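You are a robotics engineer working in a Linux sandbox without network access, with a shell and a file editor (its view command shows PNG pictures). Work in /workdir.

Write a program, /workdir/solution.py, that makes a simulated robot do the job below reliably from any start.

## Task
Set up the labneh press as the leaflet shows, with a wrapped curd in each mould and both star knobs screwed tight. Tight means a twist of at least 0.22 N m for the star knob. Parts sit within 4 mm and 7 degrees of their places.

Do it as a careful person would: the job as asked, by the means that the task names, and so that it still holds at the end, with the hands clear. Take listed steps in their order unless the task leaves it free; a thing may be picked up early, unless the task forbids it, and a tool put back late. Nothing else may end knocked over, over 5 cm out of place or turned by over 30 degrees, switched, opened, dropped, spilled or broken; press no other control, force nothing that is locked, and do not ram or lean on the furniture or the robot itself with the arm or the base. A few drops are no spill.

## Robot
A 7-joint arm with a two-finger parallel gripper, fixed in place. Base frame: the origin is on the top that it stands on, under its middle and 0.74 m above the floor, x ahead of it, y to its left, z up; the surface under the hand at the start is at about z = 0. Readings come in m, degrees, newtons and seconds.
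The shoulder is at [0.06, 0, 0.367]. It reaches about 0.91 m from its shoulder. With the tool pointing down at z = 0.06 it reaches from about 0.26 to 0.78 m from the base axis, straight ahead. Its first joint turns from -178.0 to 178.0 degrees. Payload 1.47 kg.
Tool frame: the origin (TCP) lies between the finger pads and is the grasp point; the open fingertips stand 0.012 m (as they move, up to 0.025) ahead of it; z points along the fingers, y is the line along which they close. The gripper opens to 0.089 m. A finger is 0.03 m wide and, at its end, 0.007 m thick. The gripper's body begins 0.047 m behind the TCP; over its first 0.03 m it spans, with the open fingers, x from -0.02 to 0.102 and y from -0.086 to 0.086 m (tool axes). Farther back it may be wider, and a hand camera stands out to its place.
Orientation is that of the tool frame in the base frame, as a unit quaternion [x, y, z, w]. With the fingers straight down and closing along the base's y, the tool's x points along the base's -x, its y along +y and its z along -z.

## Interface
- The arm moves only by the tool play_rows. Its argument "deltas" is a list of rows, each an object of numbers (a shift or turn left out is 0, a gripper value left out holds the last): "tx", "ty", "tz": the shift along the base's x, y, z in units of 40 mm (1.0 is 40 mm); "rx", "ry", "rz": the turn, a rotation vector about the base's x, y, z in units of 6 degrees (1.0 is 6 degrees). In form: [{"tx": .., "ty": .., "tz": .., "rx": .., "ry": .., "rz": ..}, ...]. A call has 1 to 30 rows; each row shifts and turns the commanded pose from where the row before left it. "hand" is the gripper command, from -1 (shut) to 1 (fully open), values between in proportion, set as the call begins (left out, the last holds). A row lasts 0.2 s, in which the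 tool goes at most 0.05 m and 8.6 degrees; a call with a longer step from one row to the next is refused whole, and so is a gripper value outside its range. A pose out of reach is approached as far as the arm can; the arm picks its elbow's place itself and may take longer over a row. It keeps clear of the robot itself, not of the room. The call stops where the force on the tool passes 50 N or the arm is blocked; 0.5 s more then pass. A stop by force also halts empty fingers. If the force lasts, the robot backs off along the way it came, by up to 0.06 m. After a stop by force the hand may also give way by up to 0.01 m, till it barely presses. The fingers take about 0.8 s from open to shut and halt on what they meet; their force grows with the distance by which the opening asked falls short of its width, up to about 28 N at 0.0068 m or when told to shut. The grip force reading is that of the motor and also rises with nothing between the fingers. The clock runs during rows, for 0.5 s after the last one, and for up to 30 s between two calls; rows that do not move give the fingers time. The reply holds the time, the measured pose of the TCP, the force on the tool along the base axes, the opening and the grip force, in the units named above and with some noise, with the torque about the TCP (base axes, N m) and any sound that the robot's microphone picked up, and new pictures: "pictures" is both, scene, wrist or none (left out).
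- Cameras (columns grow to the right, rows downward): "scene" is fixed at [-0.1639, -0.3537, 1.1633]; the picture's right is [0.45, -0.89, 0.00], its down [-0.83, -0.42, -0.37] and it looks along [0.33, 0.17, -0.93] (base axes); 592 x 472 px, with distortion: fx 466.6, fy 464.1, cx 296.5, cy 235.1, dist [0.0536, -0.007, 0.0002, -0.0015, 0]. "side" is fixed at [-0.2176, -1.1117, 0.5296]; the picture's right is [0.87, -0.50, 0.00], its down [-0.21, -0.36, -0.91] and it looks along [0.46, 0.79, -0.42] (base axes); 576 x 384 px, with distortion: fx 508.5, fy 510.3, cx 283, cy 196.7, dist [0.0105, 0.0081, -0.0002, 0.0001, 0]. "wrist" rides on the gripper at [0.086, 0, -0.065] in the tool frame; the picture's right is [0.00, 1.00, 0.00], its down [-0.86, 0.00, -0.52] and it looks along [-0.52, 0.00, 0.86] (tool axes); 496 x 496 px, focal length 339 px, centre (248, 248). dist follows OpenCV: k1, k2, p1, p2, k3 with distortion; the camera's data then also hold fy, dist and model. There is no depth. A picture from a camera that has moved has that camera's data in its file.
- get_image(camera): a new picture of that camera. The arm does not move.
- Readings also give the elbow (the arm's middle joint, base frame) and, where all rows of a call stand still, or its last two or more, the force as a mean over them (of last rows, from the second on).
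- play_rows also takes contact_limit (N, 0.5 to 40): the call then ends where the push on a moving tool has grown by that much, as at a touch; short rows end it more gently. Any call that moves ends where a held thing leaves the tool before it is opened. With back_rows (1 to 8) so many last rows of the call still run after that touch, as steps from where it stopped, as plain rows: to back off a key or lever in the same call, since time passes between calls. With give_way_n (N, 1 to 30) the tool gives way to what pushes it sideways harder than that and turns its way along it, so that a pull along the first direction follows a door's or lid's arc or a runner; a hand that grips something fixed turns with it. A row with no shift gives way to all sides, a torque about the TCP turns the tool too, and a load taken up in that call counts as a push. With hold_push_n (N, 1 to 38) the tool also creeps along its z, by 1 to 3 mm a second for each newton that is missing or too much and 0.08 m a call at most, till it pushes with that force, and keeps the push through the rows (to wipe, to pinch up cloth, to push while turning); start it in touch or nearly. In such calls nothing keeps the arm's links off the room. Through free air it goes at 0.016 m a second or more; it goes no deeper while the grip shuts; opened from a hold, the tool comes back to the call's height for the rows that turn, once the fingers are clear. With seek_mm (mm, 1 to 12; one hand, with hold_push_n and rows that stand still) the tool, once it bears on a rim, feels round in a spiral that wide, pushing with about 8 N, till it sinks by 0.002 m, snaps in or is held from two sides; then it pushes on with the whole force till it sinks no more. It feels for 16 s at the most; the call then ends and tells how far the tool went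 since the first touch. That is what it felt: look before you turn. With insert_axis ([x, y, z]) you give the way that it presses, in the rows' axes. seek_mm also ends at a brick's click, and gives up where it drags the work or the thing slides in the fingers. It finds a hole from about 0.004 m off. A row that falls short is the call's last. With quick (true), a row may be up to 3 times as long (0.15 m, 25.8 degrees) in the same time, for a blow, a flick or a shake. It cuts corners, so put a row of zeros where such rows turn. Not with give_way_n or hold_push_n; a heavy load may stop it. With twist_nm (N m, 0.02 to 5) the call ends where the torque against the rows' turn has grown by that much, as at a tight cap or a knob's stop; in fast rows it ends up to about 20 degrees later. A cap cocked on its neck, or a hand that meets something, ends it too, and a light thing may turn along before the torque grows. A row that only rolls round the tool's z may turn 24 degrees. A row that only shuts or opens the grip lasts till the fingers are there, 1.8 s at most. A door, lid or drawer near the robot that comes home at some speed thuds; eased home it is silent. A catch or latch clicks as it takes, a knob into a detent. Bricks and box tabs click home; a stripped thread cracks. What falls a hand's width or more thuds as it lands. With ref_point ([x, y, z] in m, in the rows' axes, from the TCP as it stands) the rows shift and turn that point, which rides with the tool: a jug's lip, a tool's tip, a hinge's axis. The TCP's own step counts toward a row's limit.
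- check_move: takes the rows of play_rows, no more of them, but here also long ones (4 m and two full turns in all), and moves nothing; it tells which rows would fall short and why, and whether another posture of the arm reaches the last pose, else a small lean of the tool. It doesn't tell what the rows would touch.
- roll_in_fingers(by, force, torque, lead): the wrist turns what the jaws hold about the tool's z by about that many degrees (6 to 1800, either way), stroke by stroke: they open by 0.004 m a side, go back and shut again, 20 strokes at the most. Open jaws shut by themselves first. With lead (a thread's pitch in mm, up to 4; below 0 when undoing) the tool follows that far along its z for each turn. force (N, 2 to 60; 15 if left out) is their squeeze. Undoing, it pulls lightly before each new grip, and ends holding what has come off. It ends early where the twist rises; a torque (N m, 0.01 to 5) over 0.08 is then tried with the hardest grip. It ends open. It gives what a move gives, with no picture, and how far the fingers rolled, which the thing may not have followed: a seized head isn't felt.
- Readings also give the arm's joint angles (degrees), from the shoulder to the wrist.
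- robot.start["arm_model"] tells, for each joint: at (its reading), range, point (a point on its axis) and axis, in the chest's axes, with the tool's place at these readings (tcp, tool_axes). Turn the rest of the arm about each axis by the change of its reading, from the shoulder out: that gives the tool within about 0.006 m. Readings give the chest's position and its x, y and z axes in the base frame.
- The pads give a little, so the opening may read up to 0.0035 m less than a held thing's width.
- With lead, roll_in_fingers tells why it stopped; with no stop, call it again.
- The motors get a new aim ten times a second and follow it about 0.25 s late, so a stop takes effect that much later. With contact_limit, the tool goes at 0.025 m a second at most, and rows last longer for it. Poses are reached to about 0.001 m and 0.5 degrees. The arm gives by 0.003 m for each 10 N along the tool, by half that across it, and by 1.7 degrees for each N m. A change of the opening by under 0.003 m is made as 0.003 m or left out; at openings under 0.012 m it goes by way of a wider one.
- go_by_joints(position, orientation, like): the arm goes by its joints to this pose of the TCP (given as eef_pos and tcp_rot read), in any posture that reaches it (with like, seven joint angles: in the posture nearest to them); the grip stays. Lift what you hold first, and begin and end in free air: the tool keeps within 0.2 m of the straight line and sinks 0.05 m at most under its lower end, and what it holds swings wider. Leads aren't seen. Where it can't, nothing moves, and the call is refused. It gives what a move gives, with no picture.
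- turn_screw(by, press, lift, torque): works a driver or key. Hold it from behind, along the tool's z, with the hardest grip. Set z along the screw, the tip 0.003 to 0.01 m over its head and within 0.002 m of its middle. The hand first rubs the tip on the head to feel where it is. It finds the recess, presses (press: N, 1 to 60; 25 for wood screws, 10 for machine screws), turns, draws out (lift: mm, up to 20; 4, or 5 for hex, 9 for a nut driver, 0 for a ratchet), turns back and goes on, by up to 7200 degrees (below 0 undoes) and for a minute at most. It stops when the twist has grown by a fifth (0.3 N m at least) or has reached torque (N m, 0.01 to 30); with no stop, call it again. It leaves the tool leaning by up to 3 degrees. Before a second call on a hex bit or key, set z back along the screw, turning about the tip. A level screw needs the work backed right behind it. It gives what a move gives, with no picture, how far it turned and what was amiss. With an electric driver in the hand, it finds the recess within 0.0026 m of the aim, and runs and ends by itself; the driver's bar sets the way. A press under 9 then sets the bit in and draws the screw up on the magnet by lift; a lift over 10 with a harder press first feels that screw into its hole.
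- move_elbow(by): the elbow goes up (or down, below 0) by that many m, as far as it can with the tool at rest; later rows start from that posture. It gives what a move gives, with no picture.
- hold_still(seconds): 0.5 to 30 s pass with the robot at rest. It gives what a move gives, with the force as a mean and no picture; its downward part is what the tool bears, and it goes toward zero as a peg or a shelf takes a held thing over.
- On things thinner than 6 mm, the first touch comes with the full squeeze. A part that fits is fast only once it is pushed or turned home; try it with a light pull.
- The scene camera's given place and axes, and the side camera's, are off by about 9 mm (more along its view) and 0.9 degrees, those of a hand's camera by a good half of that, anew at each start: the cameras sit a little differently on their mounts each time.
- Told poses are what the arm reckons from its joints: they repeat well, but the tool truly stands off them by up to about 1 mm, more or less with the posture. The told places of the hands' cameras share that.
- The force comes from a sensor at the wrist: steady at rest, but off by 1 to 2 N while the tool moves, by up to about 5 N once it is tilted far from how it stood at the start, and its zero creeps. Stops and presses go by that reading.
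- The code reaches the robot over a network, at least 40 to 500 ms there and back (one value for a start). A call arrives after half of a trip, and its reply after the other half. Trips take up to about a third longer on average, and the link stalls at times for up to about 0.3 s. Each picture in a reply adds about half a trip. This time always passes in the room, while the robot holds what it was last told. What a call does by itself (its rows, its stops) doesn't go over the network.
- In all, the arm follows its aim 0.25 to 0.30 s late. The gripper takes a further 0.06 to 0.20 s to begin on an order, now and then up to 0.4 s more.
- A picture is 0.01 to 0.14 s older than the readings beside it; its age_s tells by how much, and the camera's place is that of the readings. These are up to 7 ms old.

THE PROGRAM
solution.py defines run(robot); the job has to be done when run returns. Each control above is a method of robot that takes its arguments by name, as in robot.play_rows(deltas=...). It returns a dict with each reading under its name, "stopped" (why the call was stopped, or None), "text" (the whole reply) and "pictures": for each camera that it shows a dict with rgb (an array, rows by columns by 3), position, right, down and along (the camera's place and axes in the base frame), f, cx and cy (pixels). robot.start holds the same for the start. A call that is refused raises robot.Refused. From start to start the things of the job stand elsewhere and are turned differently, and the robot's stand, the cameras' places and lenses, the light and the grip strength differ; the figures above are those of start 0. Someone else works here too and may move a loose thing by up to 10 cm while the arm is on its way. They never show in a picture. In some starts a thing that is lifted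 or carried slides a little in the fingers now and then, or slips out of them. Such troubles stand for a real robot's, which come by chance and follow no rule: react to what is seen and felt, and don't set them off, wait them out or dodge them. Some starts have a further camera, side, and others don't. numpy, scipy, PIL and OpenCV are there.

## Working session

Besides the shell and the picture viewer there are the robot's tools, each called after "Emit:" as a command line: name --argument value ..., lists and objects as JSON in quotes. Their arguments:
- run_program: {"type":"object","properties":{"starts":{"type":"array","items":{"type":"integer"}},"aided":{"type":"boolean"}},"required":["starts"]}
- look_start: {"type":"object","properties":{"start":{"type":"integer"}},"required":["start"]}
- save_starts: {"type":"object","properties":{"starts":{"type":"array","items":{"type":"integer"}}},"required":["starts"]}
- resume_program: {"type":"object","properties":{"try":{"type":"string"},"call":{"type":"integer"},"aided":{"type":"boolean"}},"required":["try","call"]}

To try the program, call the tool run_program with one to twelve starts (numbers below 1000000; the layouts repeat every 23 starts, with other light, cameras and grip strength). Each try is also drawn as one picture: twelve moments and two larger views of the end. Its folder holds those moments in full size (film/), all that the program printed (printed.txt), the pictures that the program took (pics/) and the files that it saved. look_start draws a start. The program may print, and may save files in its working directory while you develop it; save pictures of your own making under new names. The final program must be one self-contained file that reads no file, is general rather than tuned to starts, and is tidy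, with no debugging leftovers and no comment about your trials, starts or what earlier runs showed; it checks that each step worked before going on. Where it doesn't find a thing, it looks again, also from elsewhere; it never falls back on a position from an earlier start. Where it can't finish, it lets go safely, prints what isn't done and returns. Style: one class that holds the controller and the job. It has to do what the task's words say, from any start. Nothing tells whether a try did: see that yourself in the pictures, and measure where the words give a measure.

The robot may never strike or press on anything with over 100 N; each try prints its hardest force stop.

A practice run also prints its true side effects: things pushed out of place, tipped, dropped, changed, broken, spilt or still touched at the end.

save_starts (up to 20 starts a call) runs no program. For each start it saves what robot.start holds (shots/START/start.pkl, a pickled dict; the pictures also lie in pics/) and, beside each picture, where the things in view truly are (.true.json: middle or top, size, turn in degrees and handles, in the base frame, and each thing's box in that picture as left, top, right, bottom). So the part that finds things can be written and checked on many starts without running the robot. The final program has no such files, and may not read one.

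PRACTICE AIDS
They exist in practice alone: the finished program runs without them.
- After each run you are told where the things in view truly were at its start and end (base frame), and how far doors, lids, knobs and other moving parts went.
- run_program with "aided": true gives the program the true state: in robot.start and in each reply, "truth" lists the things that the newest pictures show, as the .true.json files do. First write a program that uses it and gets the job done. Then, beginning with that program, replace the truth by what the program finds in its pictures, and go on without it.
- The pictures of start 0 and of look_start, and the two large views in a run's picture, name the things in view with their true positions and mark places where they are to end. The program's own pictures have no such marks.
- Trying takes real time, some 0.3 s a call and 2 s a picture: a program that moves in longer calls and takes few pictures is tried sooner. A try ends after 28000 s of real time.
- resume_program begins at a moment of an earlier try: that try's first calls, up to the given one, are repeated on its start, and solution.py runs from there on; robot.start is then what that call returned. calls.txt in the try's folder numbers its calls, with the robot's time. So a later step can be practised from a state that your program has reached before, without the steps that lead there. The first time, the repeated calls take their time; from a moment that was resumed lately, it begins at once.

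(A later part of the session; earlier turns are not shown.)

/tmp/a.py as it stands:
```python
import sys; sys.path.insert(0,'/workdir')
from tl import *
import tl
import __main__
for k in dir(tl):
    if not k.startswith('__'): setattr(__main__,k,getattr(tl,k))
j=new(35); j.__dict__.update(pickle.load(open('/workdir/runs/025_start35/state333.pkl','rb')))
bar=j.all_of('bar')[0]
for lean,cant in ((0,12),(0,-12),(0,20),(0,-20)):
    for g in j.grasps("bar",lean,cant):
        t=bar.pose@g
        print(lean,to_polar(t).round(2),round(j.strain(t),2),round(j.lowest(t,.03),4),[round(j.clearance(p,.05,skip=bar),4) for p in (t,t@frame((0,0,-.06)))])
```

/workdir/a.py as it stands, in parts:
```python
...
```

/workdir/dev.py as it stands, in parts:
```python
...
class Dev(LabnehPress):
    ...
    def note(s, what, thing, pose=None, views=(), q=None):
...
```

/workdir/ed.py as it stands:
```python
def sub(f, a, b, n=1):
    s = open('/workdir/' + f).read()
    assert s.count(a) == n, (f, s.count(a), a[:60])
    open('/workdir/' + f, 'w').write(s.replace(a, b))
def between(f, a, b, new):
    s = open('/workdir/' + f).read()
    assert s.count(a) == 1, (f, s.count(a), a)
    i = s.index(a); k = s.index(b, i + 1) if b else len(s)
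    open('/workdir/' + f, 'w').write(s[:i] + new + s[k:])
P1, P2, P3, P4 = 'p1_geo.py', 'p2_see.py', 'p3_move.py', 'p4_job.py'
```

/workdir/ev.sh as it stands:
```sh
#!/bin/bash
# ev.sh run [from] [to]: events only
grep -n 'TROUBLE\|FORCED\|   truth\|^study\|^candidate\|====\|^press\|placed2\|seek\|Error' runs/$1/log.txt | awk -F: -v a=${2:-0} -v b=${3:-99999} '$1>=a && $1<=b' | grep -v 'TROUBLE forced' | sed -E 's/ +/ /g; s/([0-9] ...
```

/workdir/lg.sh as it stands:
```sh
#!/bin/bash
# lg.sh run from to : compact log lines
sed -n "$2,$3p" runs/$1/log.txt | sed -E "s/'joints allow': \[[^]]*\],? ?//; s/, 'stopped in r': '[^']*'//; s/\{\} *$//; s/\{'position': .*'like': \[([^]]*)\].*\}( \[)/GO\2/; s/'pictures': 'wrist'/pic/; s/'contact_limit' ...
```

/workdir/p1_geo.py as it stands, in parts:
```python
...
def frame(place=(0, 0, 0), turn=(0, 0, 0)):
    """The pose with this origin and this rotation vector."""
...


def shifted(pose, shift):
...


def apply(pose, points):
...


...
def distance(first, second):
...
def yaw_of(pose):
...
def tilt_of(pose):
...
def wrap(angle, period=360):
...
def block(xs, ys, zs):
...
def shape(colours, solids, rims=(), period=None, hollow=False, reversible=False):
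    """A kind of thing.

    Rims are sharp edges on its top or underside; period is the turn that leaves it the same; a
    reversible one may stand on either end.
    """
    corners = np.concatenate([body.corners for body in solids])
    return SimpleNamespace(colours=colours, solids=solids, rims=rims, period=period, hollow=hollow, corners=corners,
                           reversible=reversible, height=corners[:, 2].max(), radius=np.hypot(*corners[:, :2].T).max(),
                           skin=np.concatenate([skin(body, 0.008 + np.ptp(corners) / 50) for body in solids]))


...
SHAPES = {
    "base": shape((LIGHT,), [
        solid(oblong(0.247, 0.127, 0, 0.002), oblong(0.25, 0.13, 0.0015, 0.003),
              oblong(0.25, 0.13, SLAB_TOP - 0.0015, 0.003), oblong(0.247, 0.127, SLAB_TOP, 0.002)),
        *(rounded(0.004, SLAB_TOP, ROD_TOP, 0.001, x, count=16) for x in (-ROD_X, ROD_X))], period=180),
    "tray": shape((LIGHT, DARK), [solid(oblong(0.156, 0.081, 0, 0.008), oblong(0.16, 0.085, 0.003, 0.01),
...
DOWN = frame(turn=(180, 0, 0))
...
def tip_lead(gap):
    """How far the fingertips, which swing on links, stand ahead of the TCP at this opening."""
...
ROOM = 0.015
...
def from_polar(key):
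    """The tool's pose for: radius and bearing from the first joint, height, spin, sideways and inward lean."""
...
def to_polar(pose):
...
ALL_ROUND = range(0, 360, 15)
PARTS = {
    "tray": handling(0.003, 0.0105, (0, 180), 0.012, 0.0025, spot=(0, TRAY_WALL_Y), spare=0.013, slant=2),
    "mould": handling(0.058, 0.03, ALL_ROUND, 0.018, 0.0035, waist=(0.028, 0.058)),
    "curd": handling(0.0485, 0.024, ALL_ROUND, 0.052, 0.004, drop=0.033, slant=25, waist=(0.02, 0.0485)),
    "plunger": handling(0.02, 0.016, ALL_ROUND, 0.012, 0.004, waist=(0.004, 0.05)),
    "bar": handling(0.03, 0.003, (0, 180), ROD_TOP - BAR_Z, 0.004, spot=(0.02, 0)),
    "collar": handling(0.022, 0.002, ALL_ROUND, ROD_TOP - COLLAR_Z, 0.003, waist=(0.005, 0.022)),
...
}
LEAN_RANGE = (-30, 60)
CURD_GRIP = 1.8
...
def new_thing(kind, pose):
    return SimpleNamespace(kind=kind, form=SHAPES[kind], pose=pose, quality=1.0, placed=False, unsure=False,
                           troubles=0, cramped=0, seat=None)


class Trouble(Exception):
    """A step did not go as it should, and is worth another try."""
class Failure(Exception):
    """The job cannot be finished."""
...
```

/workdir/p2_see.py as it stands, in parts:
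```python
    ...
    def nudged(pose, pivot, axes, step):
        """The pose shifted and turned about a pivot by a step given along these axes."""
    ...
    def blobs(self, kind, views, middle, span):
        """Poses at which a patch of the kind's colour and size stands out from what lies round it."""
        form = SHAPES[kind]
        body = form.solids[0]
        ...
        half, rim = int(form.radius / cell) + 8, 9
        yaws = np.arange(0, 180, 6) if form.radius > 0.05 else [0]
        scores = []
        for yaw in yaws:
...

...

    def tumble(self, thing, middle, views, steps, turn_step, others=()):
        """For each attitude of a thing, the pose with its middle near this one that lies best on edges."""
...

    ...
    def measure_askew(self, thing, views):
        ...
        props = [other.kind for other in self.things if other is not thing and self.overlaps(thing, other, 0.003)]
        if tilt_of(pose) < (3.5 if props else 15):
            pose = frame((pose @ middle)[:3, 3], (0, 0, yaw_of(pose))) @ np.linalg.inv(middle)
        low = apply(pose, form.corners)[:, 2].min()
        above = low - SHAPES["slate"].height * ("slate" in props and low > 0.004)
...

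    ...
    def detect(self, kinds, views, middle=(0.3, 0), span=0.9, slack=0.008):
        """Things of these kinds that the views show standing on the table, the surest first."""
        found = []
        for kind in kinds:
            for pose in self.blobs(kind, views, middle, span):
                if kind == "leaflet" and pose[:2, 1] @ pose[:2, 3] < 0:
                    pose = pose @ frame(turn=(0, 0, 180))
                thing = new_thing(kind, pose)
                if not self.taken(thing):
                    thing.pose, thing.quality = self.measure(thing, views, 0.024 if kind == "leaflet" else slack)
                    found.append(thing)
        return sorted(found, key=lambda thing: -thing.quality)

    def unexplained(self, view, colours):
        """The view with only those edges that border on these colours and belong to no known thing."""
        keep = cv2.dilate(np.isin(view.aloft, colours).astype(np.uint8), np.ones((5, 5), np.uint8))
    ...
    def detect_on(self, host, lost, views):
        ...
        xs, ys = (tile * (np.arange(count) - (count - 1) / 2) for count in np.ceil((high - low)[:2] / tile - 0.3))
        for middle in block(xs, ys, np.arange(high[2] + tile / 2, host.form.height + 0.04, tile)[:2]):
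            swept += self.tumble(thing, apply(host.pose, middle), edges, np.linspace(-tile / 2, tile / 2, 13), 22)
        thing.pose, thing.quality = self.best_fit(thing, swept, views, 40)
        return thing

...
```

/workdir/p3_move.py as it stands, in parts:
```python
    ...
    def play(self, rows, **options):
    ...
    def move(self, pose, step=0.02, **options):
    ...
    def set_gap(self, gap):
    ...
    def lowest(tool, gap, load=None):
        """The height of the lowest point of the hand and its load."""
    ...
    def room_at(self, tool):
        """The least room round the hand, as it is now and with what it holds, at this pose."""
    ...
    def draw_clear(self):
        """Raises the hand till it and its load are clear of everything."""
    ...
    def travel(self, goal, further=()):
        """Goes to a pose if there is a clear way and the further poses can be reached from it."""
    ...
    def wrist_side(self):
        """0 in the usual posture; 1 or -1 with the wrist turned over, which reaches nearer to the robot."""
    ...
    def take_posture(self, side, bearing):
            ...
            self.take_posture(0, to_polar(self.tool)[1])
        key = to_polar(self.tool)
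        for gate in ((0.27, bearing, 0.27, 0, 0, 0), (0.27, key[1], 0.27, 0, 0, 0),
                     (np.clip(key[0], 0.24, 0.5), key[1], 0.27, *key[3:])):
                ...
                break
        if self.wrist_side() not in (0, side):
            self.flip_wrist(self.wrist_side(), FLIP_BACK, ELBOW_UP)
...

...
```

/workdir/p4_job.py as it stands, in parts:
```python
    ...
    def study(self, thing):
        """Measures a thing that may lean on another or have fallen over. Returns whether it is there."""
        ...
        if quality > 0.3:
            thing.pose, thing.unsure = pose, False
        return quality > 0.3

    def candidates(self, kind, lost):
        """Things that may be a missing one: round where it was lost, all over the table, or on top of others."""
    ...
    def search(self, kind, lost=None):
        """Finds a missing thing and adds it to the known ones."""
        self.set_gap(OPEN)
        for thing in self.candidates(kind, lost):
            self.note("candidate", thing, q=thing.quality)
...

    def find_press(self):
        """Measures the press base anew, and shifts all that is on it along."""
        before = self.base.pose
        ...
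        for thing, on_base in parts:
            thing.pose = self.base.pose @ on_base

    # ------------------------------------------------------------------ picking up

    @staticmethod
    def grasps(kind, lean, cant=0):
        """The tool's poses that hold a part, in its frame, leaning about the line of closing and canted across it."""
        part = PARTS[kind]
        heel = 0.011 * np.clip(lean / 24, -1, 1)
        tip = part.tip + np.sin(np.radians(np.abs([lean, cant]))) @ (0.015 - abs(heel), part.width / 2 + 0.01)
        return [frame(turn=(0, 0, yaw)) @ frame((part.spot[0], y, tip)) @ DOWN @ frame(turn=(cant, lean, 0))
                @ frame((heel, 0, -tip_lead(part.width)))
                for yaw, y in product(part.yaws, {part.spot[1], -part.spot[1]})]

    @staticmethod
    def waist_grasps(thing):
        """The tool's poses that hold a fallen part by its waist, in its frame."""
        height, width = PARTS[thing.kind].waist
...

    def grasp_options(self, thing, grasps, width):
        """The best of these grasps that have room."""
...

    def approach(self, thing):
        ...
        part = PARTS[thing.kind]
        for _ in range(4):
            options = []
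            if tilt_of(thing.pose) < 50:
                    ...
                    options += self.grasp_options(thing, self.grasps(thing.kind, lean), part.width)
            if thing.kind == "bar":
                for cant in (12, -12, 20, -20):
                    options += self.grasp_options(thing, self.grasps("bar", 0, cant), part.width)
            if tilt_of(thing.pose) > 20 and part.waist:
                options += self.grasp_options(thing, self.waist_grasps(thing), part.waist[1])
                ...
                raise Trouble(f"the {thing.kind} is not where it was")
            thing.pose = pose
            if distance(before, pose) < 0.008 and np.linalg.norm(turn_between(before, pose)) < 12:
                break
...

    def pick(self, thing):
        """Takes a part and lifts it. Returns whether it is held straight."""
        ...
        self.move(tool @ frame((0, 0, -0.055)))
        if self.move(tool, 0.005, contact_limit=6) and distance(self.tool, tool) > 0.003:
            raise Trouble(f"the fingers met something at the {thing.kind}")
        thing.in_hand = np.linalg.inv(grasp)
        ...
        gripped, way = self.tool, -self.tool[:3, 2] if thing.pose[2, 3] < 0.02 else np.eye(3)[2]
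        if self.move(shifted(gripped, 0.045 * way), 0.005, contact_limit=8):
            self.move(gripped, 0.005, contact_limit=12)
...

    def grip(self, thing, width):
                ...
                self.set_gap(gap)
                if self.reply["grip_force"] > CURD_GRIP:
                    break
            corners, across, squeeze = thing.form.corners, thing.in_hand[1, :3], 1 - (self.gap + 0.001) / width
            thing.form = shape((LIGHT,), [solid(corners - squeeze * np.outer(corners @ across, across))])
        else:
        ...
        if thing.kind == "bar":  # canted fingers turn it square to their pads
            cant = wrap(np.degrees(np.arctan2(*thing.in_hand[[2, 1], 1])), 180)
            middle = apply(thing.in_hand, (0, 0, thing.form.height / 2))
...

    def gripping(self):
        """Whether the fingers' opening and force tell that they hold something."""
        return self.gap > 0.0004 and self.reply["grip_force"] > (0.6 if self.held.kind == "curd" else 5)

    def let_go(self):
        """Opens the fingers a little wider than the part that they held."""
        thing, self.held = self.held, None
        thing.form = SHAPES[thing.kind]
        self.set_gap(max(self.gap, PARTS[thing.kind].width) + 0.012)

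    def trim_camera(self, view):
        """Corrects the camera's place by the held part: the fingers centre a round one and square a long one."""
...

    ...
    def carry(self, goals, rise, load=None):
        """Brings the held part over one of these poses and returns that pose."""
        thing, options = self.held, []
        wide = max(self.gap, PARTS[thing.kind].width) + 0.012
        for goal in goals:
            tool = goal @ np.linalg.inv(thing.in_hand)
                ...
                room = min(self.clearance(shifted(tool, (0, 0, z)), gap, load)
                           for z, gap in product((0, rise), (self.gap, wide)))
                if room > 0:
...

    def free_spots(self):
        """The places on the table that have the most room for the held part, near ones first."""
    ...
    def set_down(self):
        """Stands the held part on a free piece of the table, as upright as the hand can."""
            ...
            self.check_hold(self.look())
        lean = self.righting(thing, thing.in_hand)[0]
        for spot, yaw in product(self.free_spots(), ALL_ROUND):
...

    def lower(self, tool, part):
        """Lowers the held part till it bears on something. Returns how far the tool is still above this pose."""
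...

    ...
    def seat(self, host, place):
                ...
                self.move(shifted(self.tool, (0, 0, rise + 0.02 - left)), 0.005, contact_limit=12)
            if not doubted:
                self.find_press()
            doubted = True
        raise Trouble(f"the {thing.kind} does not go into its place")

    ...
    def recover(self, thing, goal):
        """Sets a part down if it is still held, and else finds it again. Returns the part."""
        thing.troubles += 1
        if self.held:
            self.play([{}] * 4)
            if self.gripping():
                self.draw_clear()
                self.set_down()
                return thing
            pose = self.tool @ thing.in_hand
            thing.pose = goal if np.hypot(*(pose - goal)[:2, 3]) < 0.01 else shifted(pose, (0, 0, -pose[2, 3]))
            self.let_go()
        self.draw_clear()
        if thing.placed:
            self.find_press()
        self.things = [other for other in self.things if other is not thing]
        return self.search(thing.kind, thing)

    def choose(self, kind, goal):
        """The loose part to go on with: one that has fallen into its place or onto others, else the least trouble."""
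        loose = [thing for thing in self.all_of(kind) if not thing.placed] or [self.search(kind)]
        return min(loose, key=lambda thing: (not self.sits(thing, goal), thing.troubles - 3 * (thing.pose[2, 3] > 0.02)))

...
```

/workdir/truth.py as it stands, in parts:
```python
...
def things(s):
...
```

```bash
cd /workdir && sed -i "s/^n=\[v for.*/L=at(run,'^held tray');n=[v for v,l in L if '0.1145 -0.397' in l][0];print(n,[v for v,l in L])/" a.py && python3 a.py; grep -n "^view 4[01]$" runs/028_start62/log.txt
```

```text
45 [19, 39, 40, 45, 46, 47, 52, 60, 61, 65, 66, 71, 72, 76, 77, 82, 83, 87, 88, 93, 94, 98, 99, 104, 105, 109, 110, 115, 116, 120, 125, 126, 131, 132, 136, 137]
[ 0.1059 -0.1908 -0.    ] 1.5617619520544612
[ 0.1064 -0.2323  0.0919] [ 0.1098 -0.236   0.0938] [ 0.1388 -0.2484 -0.4863]
[ 0.0734 -0.3966  0.1063] 90 50.0 20.2
[ 0.0775 -0.3852  0.1063] 96 50.0 18.8
[ 0.0814 -0.3738  0.1062] 103 50.0 17.3
[ 0.085  -0.3624  0.1062] 109 47.0 15.9
[ 0.0883 -0.3509  0.1062] 116 46.7 14.5
[ 0.0913 -0.3394  0.1061] 122 46.5 13.1
[ 0.0941 -0.3278  0.1061] 129 37.9 11.7
[ 0.0967 -0.3163  0.1061] 136 31.4 10.3
[ 0.0989 -0.3047  0.106 ] 142 31.2 8.9
[ 0.1009 -0.2932  0.106 ] 149 39.2 7.5
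[ 0.1027 -0.2816  0.106 ] 155 40.0 6.2
[ 0.1042 -0.27    0.106 ] 162 21.4 4.8
[ 0.1054 -0.2585  0.1059] 168 6.7 3.6
[ 0.1063 -0.2469  0.1059] 175 10.4 2.4
[ 0.107  -0.2354  0.1059] -178 14.1 1.7
[ 0.1064 -0.2323  0.0919] -178 9.5 0.0
183:view 40
196:view 41
```

```bash
cd /workdir && ./lg.sh 028_start62 163 196 200 | grep -v '^view\|pic}'
```

```text
study tray [ 0.1857 -0.1344 0.0252] yaw -132.1 tilt 17.9 q 0.62 err [ 0.8 0.6 -3.2] true tilt 19 yaw 47.0
 #145 check row 26 (row 26: joint 4 at its end (1 is at the shoulder); short by 0.009 m and 0.0 degrees; another posture of the arm reaches the last pose)
 #146 check row 15 (row 15: joint 4 at its end (1 is at the shoulder); short by 0.011 m and 0.0 degrees; another posture of the arm reaches the last pose)
 #147 check row 26 (row 26: joint 4 at its end (1 is at the shoulder); short by 0.018 m and 0.0 degrees; another posture of the arm reaches the last pose)
 #148 check row 15 (row 15: joint 4 at its end (1 is at the shoulder); short by 0.018 m and 0.0 degrees; another posture of the arm reaches the last pose)
 #150 t327 play28 [0.2528 -0.1429 0.1223] F [-0.3 -0.4 0.5] g 0.0888 0.0 q [-62 -17 44 174 -45 24 -23] 
 #151 t330 play4 [0.2253 -0.1227 0.1219] F [-0.3 -0.1 0.3] g 0.0888 0.1 q [-19 -19 0 178 -57 34 -14] 
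 #152 t331 play1 {hand -0.64} [0.2253 -0.1227 0.1218] F [-0.1 -0.1 0.2] g 0.0159 0.0 q [-19 -18 0 178 -57 34 -14] 
hover tray [ 0.1837 -0.1346 0.0252] yaw -132.3 tilt 17.9 q 0.51 err [-1.2 0.4 -3.2] true tilt 19 yaw 47.0
 #154 t334 play4 [0.2226 -0.125 0.1188] F [-0.4 -0.4 0.4] g 0.0159 0.1 q [-20 -18 0 179 -60 33 -13] 
 #155 t338 play15 {cl: 6} [0.2142 -0.1502 0.0697] F [-0.3 -0.7 0.5] g 0.0159 0.1 q [-29 4 -3 170 -94 27 14] 
 #156 t339 play1 {hand -1.0} [0.2142 -0.1502 0.0697] F [-0.2 -0.4 0.7] g 0.0027 25.3 q [-29 4 -3 170 -93 27 14] 
held tray [ 0.1849 -0.1338 0.027 ] yaw -132.7 tilt 18.1 q 0.79 err [-0. 0.3 -0.5] true tilt 18 yaw 46.0
 bias [ 0.17 0.59 -1.95] [ 0.07 -0.03 0.12]
 #158 t343 play13 {cl: 8} [0.2155 -0.1511 0.1158] F [1.9 -2.3 -2.8] g 0.004 25.7 q [-27 -16 -4 178 -70 30 -11] 
 supports 0.29 0.35 0.48
held tray [ 0.1855 -0.1361 0.071 ] yaw -131.8 tilt 19.3 q 0.35 err [-0.5 1.2 1.4] true tilt 22 yaw 48.0
 slide [-0.25 0.28 0.49] [-0.91 -0.81 -0.11]
 #160 t354 go_b0 GO [0.398 -0.3474 0.5711] F [-1.1 -0.1 -1.9] g 0.0027 25.1 q [-34 -27 -3 123 -36 46 -6] 
 #161 t355 go_b0 GO [0.255 -0.1892 0.2794] F [-0.1 0.0 -0.8] g 0.0032 25.2 q [-44 -38 0 158 0 60 0] 
 #162 t356 play2 [0.2553 -0.1896 0.2794] F [-0.3 0.0 -0.8] g 0.0032 25.5 q [-44 -38 0 158 0 60 0] 
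 #164 t361 play15 [0.0737 -0.3949 0.0776] F [-0.2 -0.5 -0.3] g 0.0027 25.3 q [-69 24 -18 133 13 37 -8] 
 #165 t365 play20 {cl: 4} [0.0737 -0.395 0.0367] F [-0.4 0.1 -0.2] g 0.0027 25.0 q [-72 31 -14 131 16 32 -10] {'stopped': 'stopped in row 17: the force on the tool changed by as much as was ask'}
 #166 t366 play1 {hand -0.66} [0.0748 -0.3949 0.0361] F [-0.2 0.1 0.7] g 0.0149 0.1 q [-72 31 -14 131 16 32 -10] 
 #167 t368 play6 [0.0747 -0.3951 0.0959] F [-0.3 -0.1 0.4] g 0.0149 0.1 q [-69 21 -18 133 11 39 -6] 
 #169 t371 play12 [0.1084 -0.3579 0.1608] F [-0.3 -0.6 0.0] g 0.0149 0.1 q [-63 -3 -20 173 0 -21 -1] 
```

```bash
cd /workdir && ./lg.sh 028_start65 902 935 170 | grep -v '^view\|pic}'; ./ev.sh 028_start58 1009 | grep -v '====\|candidate' | head -24 | cut -c1-125;  ./ev.sh 028_start63 | grep -v '====\|candidate' | head -30 | cut -c1-125
```

```text
study knob [ 0.4615 -0.3876 0.023 ] yaw -177.8 tilt 176.1 q 0.65 err [-0.4 -0.8 1.1] true tilt 180 yaw -38.0
 #660 t1429 play13 [0.4621 -0.3867 0.0866] F [0.1 0.0 0.4] g 0.0889 0.0 q [-57 39 14 107 -15 37 -121] 
 #661 t1430 play1 {hand 0.28} [0.4621 -0.3867 0.0866] F [0.0 -0.1 0.4] g 0.0568 0.0 q [-57 39 14 107 -15 37 -121] 
hover knob [ 0.4616 -0.3877 0.023 ] yaw -177.9 tilt 176.1 q 0.42 err [-0.3 -1. 1.1] true tilt 180 yaw -38.0
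 #663 t1433 play4 [0.462 -0.3866 0.0804] F [0.2 0.0 0.4] g 0.0568 0.0 q [-57 39 14 106 -15 36 -121] 
 #664 t1437 play14 {cl: 6} [0.4615 -0.3868 0.0259] F [0.0 -0.1 0.2] g 0.0568 0.0 q [-56 47 12 105 -16 30 -120] 
 #665 t1438 play1 {hand -1.0} [0.4614 -0.3869 0.0259] F [-0.1 -0.1 0.4] g 0.0356 27.3 q [-56 47 12 105 -16 30 -120] 
held knob [ 0.4617 -0.385 0.025 ] yaw -134.6 tilt 179.4 q 0.54 err [-0.3 0.9 3. ] true tilt 180 yaw -38.0
 bias [ 2.81 0.15 -1.99] [ 0. -4.64 -0.01]
 #667 t1443 play12 {cl: 8} [0.4618 -0.3866 0.0702] F [0.1 0.1 -0.1] g 0.0356 28.6 q [-57 41 14 106 -15 34 -121] 
 supports 0.53 0.59 0.56
held knob [ 0.4617 -0.3877 0.0671] yaw 173.4 tilt 177.0 q 0.59 err [-0.2 -1.2 1.1] true tilt 180 yaw -38.0
 slide [-0.16 -0.05 0.33] [ 0. -1.07 0.03]
 #670 t1453 play28 [0.2859 -0.4521 0.0959] F [0.2 -0.3 0.0] g 0.0356 27.7 q [-62 39 3 145 10 -49 -36] 
 #671 t1456 play12 [0.2284 -0.4578 0.0674] F [0.1 -0.4 0.1] g 0.0356 27.9 q [-75 60 9 140 8 -80 -6] 
 #672 t1460 play19 {cl: 4} [0.2282 -0.4585 0.0269] F [0.2 -0.4 0.7] g 0.0352 27.9 q [-75 68 8 134 7 -82 -6] {'stopped': 'stopped in row 16: the force on the tool changed 
 #673 t1462 play1 {hand 0.06} [0.228 -0.4584 0.0268] F [0.1 -0.2 0.3] g 0.0473 0.1 q [-75 68 8 134 7 -82 -6] 
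 #674 t1464 play7 [0.2281 -0.4582 0.0873] F [0.0 -0.3 0.3] g 0.0473 0.0 q [-75 55 9 143 9 -79 -6] 
 #676 t1468 play10 [0.2274 -0.4375 0.1988] F [-0.2 -0.1 0.3] g 0.0473 0.1 q [-54 4 -10 152 23 -6 -17] 
 #679 t1474 play18 [0.1891 -0.5162 0.1915] F [0.1 0.1 0.3] g 0.0473 0.1 q [-43 26 -36 112 20 49 50] 
 #682 t1481 play24 [0.2929 -0.4619 0.1913] F [-0.1 0.0 0.1] g 0.0473 0.0 q [-53 19 -11 116 5 45 -67] 
study knob [ 0.2475 -0.4806 0.0092] yaw -149.1 tilt 52.5 q 0.11 err [0. 9.9 4.9] true tilt 180 yaw 172.0
1009:study bar [ 0.369 -0.164 0. ] yaw 149.9 tilt 0.0 q 0.91 err [-0.4 -0.1 0. ] T 0
1030:FORCED DROP bar 2 15
1033: truth [([0.355 -0.202 0.009] 0)] tool [ 0.354 -0.250 0.119]
1057:study bar [ 0.355 -0.201 0. ] yaw 144.8 tilt 0.0 q 0.98 err [ 0.3 0.1 -0. ] T 0
1161:FORCED DROP collar 11 20
1164: truth [([0.149 -0.481 0.049] 0) ([0.128 -0.515 0.129] 0)] tool [ 0.120 -0.451 0.202]
1227:study collar [ 0.148 -0.480 0.042] yaw -55.2 tilt 0.0 q 0.88 err [-0.4 0.6 -1.1] T 0
1228:TROUBLE the collar is out of reach
1229: truth [([0.149 -0.481 0.049] 0) ([0.128 -0.515 0.129] 0)] tool [ 0.200 -0.491 0.209]
1242:study collar [ 0.148 -0.480 0.042] yaw -55.4 tilt 0.0 q 0.87 err [-0.7 0.6 -1.7] T 0
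1243:TROUBLE the collar is out of reach
1244: truth [([0.149 -0.481 0.049] 0) ([0.128 -0.515 0.129] 0)] tool [ 0.200 -0.491 0.207 ]
1257:study collar [ 0.148 -0.479 0.042] yaw -55.8 tilt 4.7 q 0.88 err [-0.5 0.8 -1.8] T 0
1258:TROUBLE the collar is out of reach
1259: truth [([0.149 -0.481 0.049] 0) ([0.128 -0.515 0.129] 0)] tool [ 0.199 -0.492 0.207]
1276:study collar [ 0.148 -0.480 0.042] yaw -55.8 tilt 0.0 q 0.88 err [-0.4 0.5 -1.4] T 0
1277:TROUBLE the collar is out of reach
1278: truth [([0.149 -0.481 0.049] 0) ([0.128 -0.515 0.129] 0)] tool [ 0.200 -0.491 0.206]
1291:study collar [ 0.148 -0.480 0.042] yaw -56.1 tilt 4.6 q 0.87 err [-0.5 0.7 -1.6] T 0
1329:study collar [ 0.338 -0.288 0. ] yaw 74.5 tilt 0.0 q 0.95 err [0.2 0.4 0. ] T 0
1436:FORCED DROP knob 3 18
1439: truth [([0.057 -0.584 0.011] 180) ([0.128 -0.515 0.152] 0)] tool [ 0.231 -0.611 0.213]
1463:study knob [ 0.056 -0.584 0.022] yaw 151.9 tilt 178.1 q 0.54 err [-0.1 -0.2 0.5] T 180
1464:TROUBLE the knob is out of reach
95:FORCED DROP tray 13 34
98: truth [([0.303 -0.056 0.014] 3)] tool [ 0.308 -0.079 0.212]
122:study tray [ 0.302 -0.056 0. ] yaw 27.8 tilt 0.0 q 0.63 err [-0.4 -0. -4. ] T 3
130:TROUBLE the fingers met something at the tray
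131: truth [([0.303 -0.056 0.014] 3)] tool [ 0.287 -0.020 0.039]
153:study tray [ 0.303 -0.055 0.005] yaw 28.1 tilt 4.0 q 0.62 err [ 0. -0.6 1.4] T 3
189:study tray [ 0.023 -0.549 0. ] yaw -90.3 tilt 0.0 q 0.66 err [ 0.4 -0.6 0. ] T 0
233:study tray [ 0.123 -0.283 0.022] yaw -83.1 tilt 0.0 q 0.71 err [ 0.2 -0.1 -1.8] T 0
255:FORCED DROP mould 17 30
258: truth [([0.365 -0.125 0.028] 0) ([0.456 -0.079 0.028] 0)] tool [ 0.350 -0.157 0.121]
282:study mould [ 0.364 -0.125 0. ] yaw -0.1 tilt 0.0 q 0.91 err [-0.5 -0.5 0. ] T 0
336:FORCED DROP mould 7 12
339: truth [([0.254 -0.264 0.028] 0) ([0.118 -0.246 0.056] 0)] tool [ 0.189 -0.302 0.122]
367:study mould [ 0.254 -0.264 0. ] yaw 0.1 tilt 0.0 q 0.88 err [ 0.1 -0.1 0. ] T 0
461:FORCED DROP curd 8 11
464: truth [([0.118 -0.245 0.053] 0) ([0.217 -0.315 0.024] 90)] tool [ 0.155 -0.322 0.146]
491:study curd [ 0.236 -0.313 0.024] yaw -173.0 tilt 88.9 q 0.75 err [-0.3 -0.4 0.5] T 90
526:study curd [ 0.457 -0.211 0. ] yaw 150.7 tilt 0.0 q 0.82 err [-0.5 0.1 0. ] T 0
660:FORCED DROP bar 6 27
663: truth [([0.37 0.05 0.015] 90)] tool [0.384 0.039 0.123]
692:study bar [0.374 0.045 0. ] yaw 42.7 tilt 0.0 q 0.27 err [ 4. -4.3 -6. ] T 90
730:study bar [0.372 0.048 0.007 ] yaw 42.6 tilt 27.3 q 0.30 err [-0.6 1.4 -0. ] T 90
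758:study bar [ 0.176 -0.191 0.072] yaw 56.7 tilt 24.2 q 0.02 err [-190.6 -239.3 65.6] T 90
824:study bar [0.374 0.045 0. ] yaw 42.7 tilt 0.0 q 0.26 err [ 4. -4.2 -6. ] T 90
862:study bar [0.374 0.045 0. ] yaw 42.7 tilt 0.0 q 0.27 err [ 4.3 -4.2 -6. ] T 90
```

```bash
cd /workdir && cat > b.py <<'E'
from ed import *
sub(P1,'LEAN_RANGE = (-30, 60)','LEAN_RANGE = (-35, 70)')
sub(P1,'troubles=0, cramped=0, seat=None)','troubles=0, cramped=0, seat=None, seems=np.eye(4), clarity=0.0)')
sub(P1,'''reversible=reversible, height=corners[:, 2].max(), radius=np.hypot(*corners[:, :2].T).max(),''','''reversible=reversible, height=corners[:, 2].max(), radius=radius, long=radius > 0.05,''')
sub(P1,'''    corners = np.concatenate([body.corners for body in solids])
    return SimpleNamespace(colours''','''    corners = np.concatenate([body.corners for body in solids])
    radius = np.hypot(*corners[:, :2].T).max()
    return SimpleNamespace(colours''')
sub(P2,'if form.radius > 0.05 else [0]','if form.long else [0]',2)
between(P2,'''    @staticmethod
    def attitudes''','''    def tumble''','''    @staticmethod
    def attitudes(thing, step):
        """The ways, about a step apart, in which a thing may be turned; a long one keeps its heading."""
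        form, yaw, leans = thing.form, yaw_of(thing.pose), range(-28, 29, step // 2)
        if form.long:
            return [frame(turn=(0, 0, yaw)) @ frame(turn=(0, pitch, 0)) @ frame(turn=(roll, 0, 0))
                    for pitch, roll in product(leans, range(-90, 90, step) if form.reversible else leans)]
        return [frame(turn=(0, 0, heading)) @ frame(turn=(0, tilt, 0)) @ frame(turn=(0, 0, spin))
                for tilt in range(0, 91 if form.reversible else 181, step)
                for heading in np.linspace(0, 360, 2 + int(210 / step * abs(np.sin(np.radians(tilt))) ** 0.5))[1:]
                for spin in (range(0, 60, step) if form.period else [yaw - heading])]

''')
between(P2,'''        if tilt_of(pose) < (3.5 if props else 15):''','''        low = apply(pose, form.corners)''','''        hinge = np.cross(pose[:3, 2], (0, 0, np.sign(pose[2, 2])))
        askew = min(tilt_of(pose), 180 - tilt_of(pose))
        if askew < (2 if form.long else 3.5 if props else 15):
            turn = askew * hinge / (np.linalg.norm(hinge) + 1e-12)
            pose = self.nudged(pose, (pose @ middle)[:3, 3], np.eye(3), np.r_[0, 0, 0, turn])
''')
between(P2,'''        for middle in block(xs, ys, np.arange(high''','''        thing.pose, thing.quality = self.best_fit''','''        middles = apply(host.pose, block(xs, ys, np.arange(high[2] + tile / 2, host.form.height + 0.04, tile)[:2]))
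        for middle, swerve in product(middles, (-7, 0, 7) if thing.form.long else (0,)):
            thing.pose = frame(turn=(0, 0, swerve)) @ lost.pose
            swept += self.tumble(thing, middle, edges, np.linspace(-tile / 2, tile / 2, 13), 22)
''')

between(P3,'''        key = to_polar(self.tool)
        for gate in''','''        if self.wrist_side() not in (0, side):''','''        if self.room_at(self.tool) < ROOM / 3:
            self.draw_clear()
        key = to_polar(self.tool)
        gates = ((0.27, bearing, 0.27, 0, 0, 0), (0.27, key[1], 0.27, 0, 0, 0),
                 (np.clip(key[0], 0.24, 0.5), key[1], 0.27, *key[3:]))
        if not any(self.travel(from_polar(gate)) for gate in gates) and self.tool[2, 3] < 0.25:
            self.move(shifted(self.tool, (0, 0, 0.27 - self.tool[2, 3])), 0.005, contact_limit=12)
            if self.tool[2, 3] < 0.23:
                return
''')

sub(P4,'''            thing.pose, thing.unsure = pose, False
''','''            thing.pose, thing.quality, thing.unsure = pose, quality, False
''')
between(P4,'''        for thing in self.candidates(kind, lost):''','''    def find_press''','''        found = []
        for thing in self.candidates(kind, lost):
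            self.note("candidate", thing, q=thing.quality)
            if thing.quality > 0.04 and self.study(thing):
                found.append(thing)
                if thing.quality > (0.55 if apply(thing.pose, thing.form.corners)[:, 2].min() > 0.015 else 0.45):
                    break
        if not found:
            raise Failure(f"a {kind} is not to be seen")
        self.things.append(max(found, key=lambda thing: thing.quality))
        return self.things[-1]

''')
sub(P4,'''"""Measures the press base anew, and shifts all that is on it along."""''','''"""Measures the press base anew, and shifts all that is on it along. Returns whether it was seen."""''')
sub(P4,'''            thing.pose = self.base.pose @ on_base
''','''            thing.pose = self.base.pose @ on_base
        return quality > 0.25
''')
between(P4,'''    @staticmethod
    def waist_grasps''','''    def grasp_options''','''    def waist_grasps(self, thing):
        """The tool's poses that hold a fallen part by its waist, with the fingertips off the table, in its frame."""
        height, width = PARTS[thing.kind].waist
        reach = frame((0, 0, 0.007 - tip_lead(width)))
        if thing.kind == "bar":
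            on_edge = frame((0, 0, height), (-90 * np.sign(thing.pose[2, 1]), 0, 0)) @ frame((0, 0, 0.006))
            return [on_edge @ frame(turn=(0, 0, yaw)) @ DOWN @ reach for yaw in (0, 180)]
        upturned, grasps = tilt_of(thing.pose) > 165, []
        x, y = thing.pose[:2, 0 if upturned else 2]
        waist = frame(apply(thing.pose, (0, 0, height)), (0, 0, np.degrees(np.arctan2(y, x))))
        for roll, yaw, lean in product(ROLLS if upturned else (0, 22, -22), (0, 180), LEANS):
            rolled = thing.pose @ frame(turn=(0, 0, roll)) @ np.linalg.inv(thing.pose)
            tool = rolled @ waist @ frame(turn=(0, 0, yaw)) @ DOWN @ frame(turn=(0, lean, 0)) @ reach
            tool = tool @ frame((np.sign(lean) * np.clip(0.002 - self.lowest(tool, width), 0, 0.011), 0, 0))
            lift = np.clip(0.002 - self.lowest(tool, width), 0, 0.005)
            grasps.append(np.linalg.inv(thing.pose) @ shifted(tool, (0, 0, lift)))
        return grasps

    @staticmethod
    def righting(thing, in_hand):
        """The tool's turn from straight down that sets a held part most nearly upright, and the tilt then left."""
        if abs(in_hand[1, 2]) > 0.9:  # a bar that is held on edge only has to topple
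            return (45, 0, 0), 45
        lean = np.degrees(np.arctan2(in_hand[0, 2], -in_hand[2, 2]))
        lean = wrap(lean - np.mean(LEAN_RANGE), 180 if thing.form.reversible else 360) + np.mean(LEAN_RANGE)
        return (0, np.clip(lean, *LEAN_RANGE), 0), abs(lean - np.clip(lean, *LEAN_RANGE))

''')
sub(P1,'LEAN_RANGE = (-35, 70)','LEAN_RANGE = (-35, 70)\nLEANS = (-35, -20, 0, 20, 40, 55, 70)\nROLLS = (0, 60, 120)')
sub(P1,'spot=(0.02, 0)),','spot=(0.02, 0), waist=(0.009, 0.018)),')
sub(P4,'''            if thing.kind == "bar":
                for cant in (12, -12, 20, -20):
                    options += self.grasp_options(thing, self.grasps("bar", 0, cant), part.width)
            if tilt_of(thing.pose) > 20 and part.waist:''','''                for cant in (12, -12, 20, -20) if thing.kind == "bar" else ():
                    options += self.grasp_options(thing, self.grasps("bar", 0, cant), part.width)
            if tilt_of(thing.pose) > (40 if thing.kind == "bar" else 20) and part.waist:''')
sub(P4,'''            thing.pose = pose
            if distance(before, pose) < 0.008''','''            thing.pose = pose = pose if quality > 0.25 else before
            if distance(before, pose) < 0.008''')
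sub(P4,'''        if self.move(tool, 0.005, contact_limit=6) and distance(self.tool, tool) > 0.003:
            raise Trouble(f"the fingers met something at the {thing.kind}")''','''        stopped = self.move(tool, 0.005, contact_limit=6)
        if distance(self.tool, tool) > (0.003 if stopped else 0.007):
            raise Trouble(f"the fingers do not get down to the {thing.kind}")''')
sub(P4,'''        if self.move(shifted(gripped, 0.045 * way), 0.005, contact_limit=8):''','''        if self.move(shifted(gripped, 0.045 * way), 0.005, contact_limit=min(8 + abs(self.reply["force"][2]), 30)):''')
between(P4,'''                if self.reply["grip_force"] > CURD_GRIP:''','''            thing.form = shape(''','''                if self.reply["grip_force"] > CURD_GRIP and self.play([{}])["grip_force"] > CURD_GRIP:
                    break
            corners, across, squeeze = thing.form.corners, thing.in_hand[1, :3], 1 - (gap + 0.0015) / width
''')
sub(P4,'thing.in_hand[[2, 1], 1])), 180)','thing.in_hand[[2, 1], 1])), 90)')
between(P4,'''    def gripping''','''    def let_go''','''    def gripping(self):
        """Whether the fingers' opening and force tell that they hold something; a doubtful reading is taken again."""
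        least = 0.6 if self.held.kind == "curd" else 5
        readings = (self.play([{}]) if again else self.reply for again in (False, True))
        return any(reading["finger_gap"] > 0.0004 and reading["grip_force"] > least for reading in readings)

    def loose_gap(self):
        """An opening a little wider than the held part."""
        return max(self.gap, PARTS[self.held.kind].width) + 0.012

''')
between(P4,'''    def let_go''','''    def trim_camera''','''    def let_go(self):
        gap, thing, self.held = self.loose_gap(), self.held, None
        thing.form = SHAPES[thing.kind]
        self.set_gap(gap)

''')
sub(P4,'''        wide = max(self.gap, PARTS[thing.kind].width) + 0.012
''','')
sub(P4,'(self.gap, wide)))','(self.gap, self.loose_gap())))')
between(P4,'''        lean = self.righting(thing, thing.in_hand)[0]''','''    def lower''','''        turn = self.righting(thing, thing.in_hand)[0]
        for spot, yaw in product(self.free_spots(), ALL_ROUND):
            tool = frame(turn=(0, 0, yaw)) @ DOWN @ frame(turn=turn)
            middle = apply(tool @ thing.in_hand, (0, 0, thing.form.height / 2))
            low = min(self.lowest(tool, self.gap, thing),
                      *(self.lowest(tool, gap) - 0.002 for gap in (self.gap, self.loose_gap())))
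            goals.append(shifted(tool @ thing.in_hand, spot - (*middle[:2], low)))
        goal = self.carry(goals, 0.02, thing)
        tool = goal @ np.linalg.inv(thing.in_hand)
        self.move(shifted(tool, (0, 0, 0 if turn[0] else -0.008)), 0.003, contact_limit=4)
        thing.pose, thing.unsure = goal, thing.troubles > 0 or tilt_of(goal) > 5
        self.let_go()
        self.move(shifted(self.tool, 0.06 * (np.eye(3)[2] - tool[2, 1] * tool[:3, 1])))

''')
sub(P4,'''            if not doubted:
                self.find_press()
            doubted = True
''','''            if not doubted and not self.find_press():
                break
            doubted = True
''')
sub(P4,'''        for _ in range(4):
            if self.pick(thing):''','''        for _ in range(6):
            if self.pick(thing):''')
between(P4,'''        thing.troubles += 1
        if self.held:''','''    def choose''','''        thing.troubles += 1
        by_press = np.hypot(*(self.tool - self.base.pose)[:2, 3]) < 0.25
        self.play([{}] * 4)
        kept = self.held and self.gripping()
        if self.held and not kept:
            pose = self.tool @ thing.in_hand
            thing.pose = goal if np.hypot(*(pose - goal)[:2, 3]) < 0.01 else shifted(pose, (0, 0, -pose[2, 3]))
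            self.let_go()
        self.draw_clear()
        if kept:
            self.set_down()
        if by_press:
            self.find_press()
        if kept:
            return thing
        self.things = [other for other in self.things if other is not thing]
        return self.search(thing.kind, thing)

''')
E
python3 b.py && grep -n 'ROLLS\|LEANS' p*.py; ls runs/028_start65/*rec.pkl | tr '\n' ' '; grep -n 'study knob' runs/028_start65/log.txt | head -2; ./lg.sh 028_start65 880 891 120; ls runs/028_start63/*rec.pkl;./lg.sh 028_start63 660 668 120
```

```text
p1_geo.py:237:LEANS = (-35, -20, 0, 20, 40, 55, 70)
p1_geo.py:238:ROLLS = (0, 60, 120)
p4_job.py:140:        for roll, yaw, lean in product(ROLLS if upturned else (0, 22, -22), (0, 180), LEANS):
runs/028_start65/state065_rec.pkl runs/028_start65/state183_rec.pkl runs/028_start65/state288_rec.pkl runs/028_start65/state378_rec.pkl runs/028_start65/state440_rec.pkl runs/028_start65/state493_rec.pkl runs/028_start65/state547_rec.pkl runs/028_start65/state623_rec.pkl runs/028_start65/state646_rec.pkl runs/028_start65/state687_rec.pkl runs/028_start65/state728_rec.pkl runs/028_start65/state752_rec.pkl runs/028_start65/state806_rec.pkl runs/028_start65/state823_rec.pkl runs/028_start65/state871_rec.pkl runs/028_start65/state887_rec.pkl 887:study knob [ 0.4614 -0.3871  0.0227] yaw 132.5 tilt 177.4 q 0.63 err [-0.4 -0.7  0.7] true tilt 180 yaw -38.0
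902:study knob [ 0.4615 -0.3876  0.023 ] yaw -177.8 tilt 176.1 q 0.65 err [-0.4 -0.8  1.1] true tilt 180 yaw -38.0
view 138
 #642 t1362 play18 [0.4438 -0.4473 0.1801] F [0.0 -0.1 0.1] g 0.0889 0.1 q [-34 34 -18 98 13 51 57] 
 #643 t1363 play1 {pic} [0.4438 -0.4473 0.1802] F [0.1 0.0 0.1] g 0.0889 0.1 q [-34 34 -18 98 13 51 57] 
view 139
 #645 t1370 play24 [0.5146 -0.3541 0.1805] F [-0.4 0.0 0.1] g 0.0889 0.0 q [-45 30 8 101 -6 49 -60] 
 #646 t1371 play1 {pic} [0.5147 -0.3541 0.1805] F [-0.3 0.0 0.1] g 0.0889 0.1 q [-45 30 8 101 -6 49 -60] 
view 140
study knob [ 0.4614 -0.3871 0.0227] yaw 132.5 tilt 177.4 q 0.63 err [-0.4 -0.7 0.7] true tilt 180 yaw -38.0
TROUBLE the knob is out of reach
 truth [([0.462 -0.386 0.011] 180) ([0.184 -0.21 0.011] 0)] tool [ 0.5147 -0.3541 0.1805]
 #648 t1388 play7 {cl: 12} [0.5142 -0.3537 0.2006] F [-0.1 -0.2 0.2] g 0.0889 0.0 q [-45 28 8 100 -5 52 -60] 
 #649 t1388 play1 {hand 1.0} [0.5142 -0.3537 0.2006] F [-0.1 0.0 -0.1] g 0.0889 0.1 q [-45 28 8 100 -5 52 -60] 
runs/028_start63/state078_rec.pkl
runs/028_start63/state107_rec.pkl
runs/028_start63/state207_rec.pkl
runs/028_start63/state265_rec.pkl
runs/028_start63/state354_rec.pkl
runs/028_start63/state503_rec.pkl
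FORCED DROP bar 6 27
 #503 t936 play2 {hand -0.05} [0.3842 0.039 0.1237] F [0.7 0.8 -0.5] g 0.042 0.1 q [28 0 -21 158 0 22 -39] {'heard': 'th
TROUBLE forced drop
 truth [([0.37 0.05 0.015] 90)] tool [0.3842 0.039 0.1237]
 #505 t937 play4 [0.3841 0.0389 0.1236] F [0.6 0.8 -0.5] g 0.042 0.0 q [28 0 -21 158 0 22 -39] 
 #506 t938 play1 {hand 0.21} [0.3841 0.0389 0.1236] F [0.7 0.8 -0.6] g 0.054 0.1 q [28 0 -21 158 0 22 -39] 
 #507 t941 play8 {cl: 12} [0.3845 0.0391 0.1436] F [0.6 0.6 -0.6] g 0.0543 0.0 q [27 -5 -21 158 -4 27 -36] 
 #508 t942 play1 {hand 1.0} [0.3845 0.0391 0.1435] F [0.6 0.6 -0.5] g 0.0888 0.1 q [27 -5 -21 158 -4 26 -36] 
 #510 t946 play14 [0.3292 0.0171 0.2569] F [-1.8 1.0 -0.3] g 0.0888 0.0 q [43 -97 -56 181 -76 74 42] 
```

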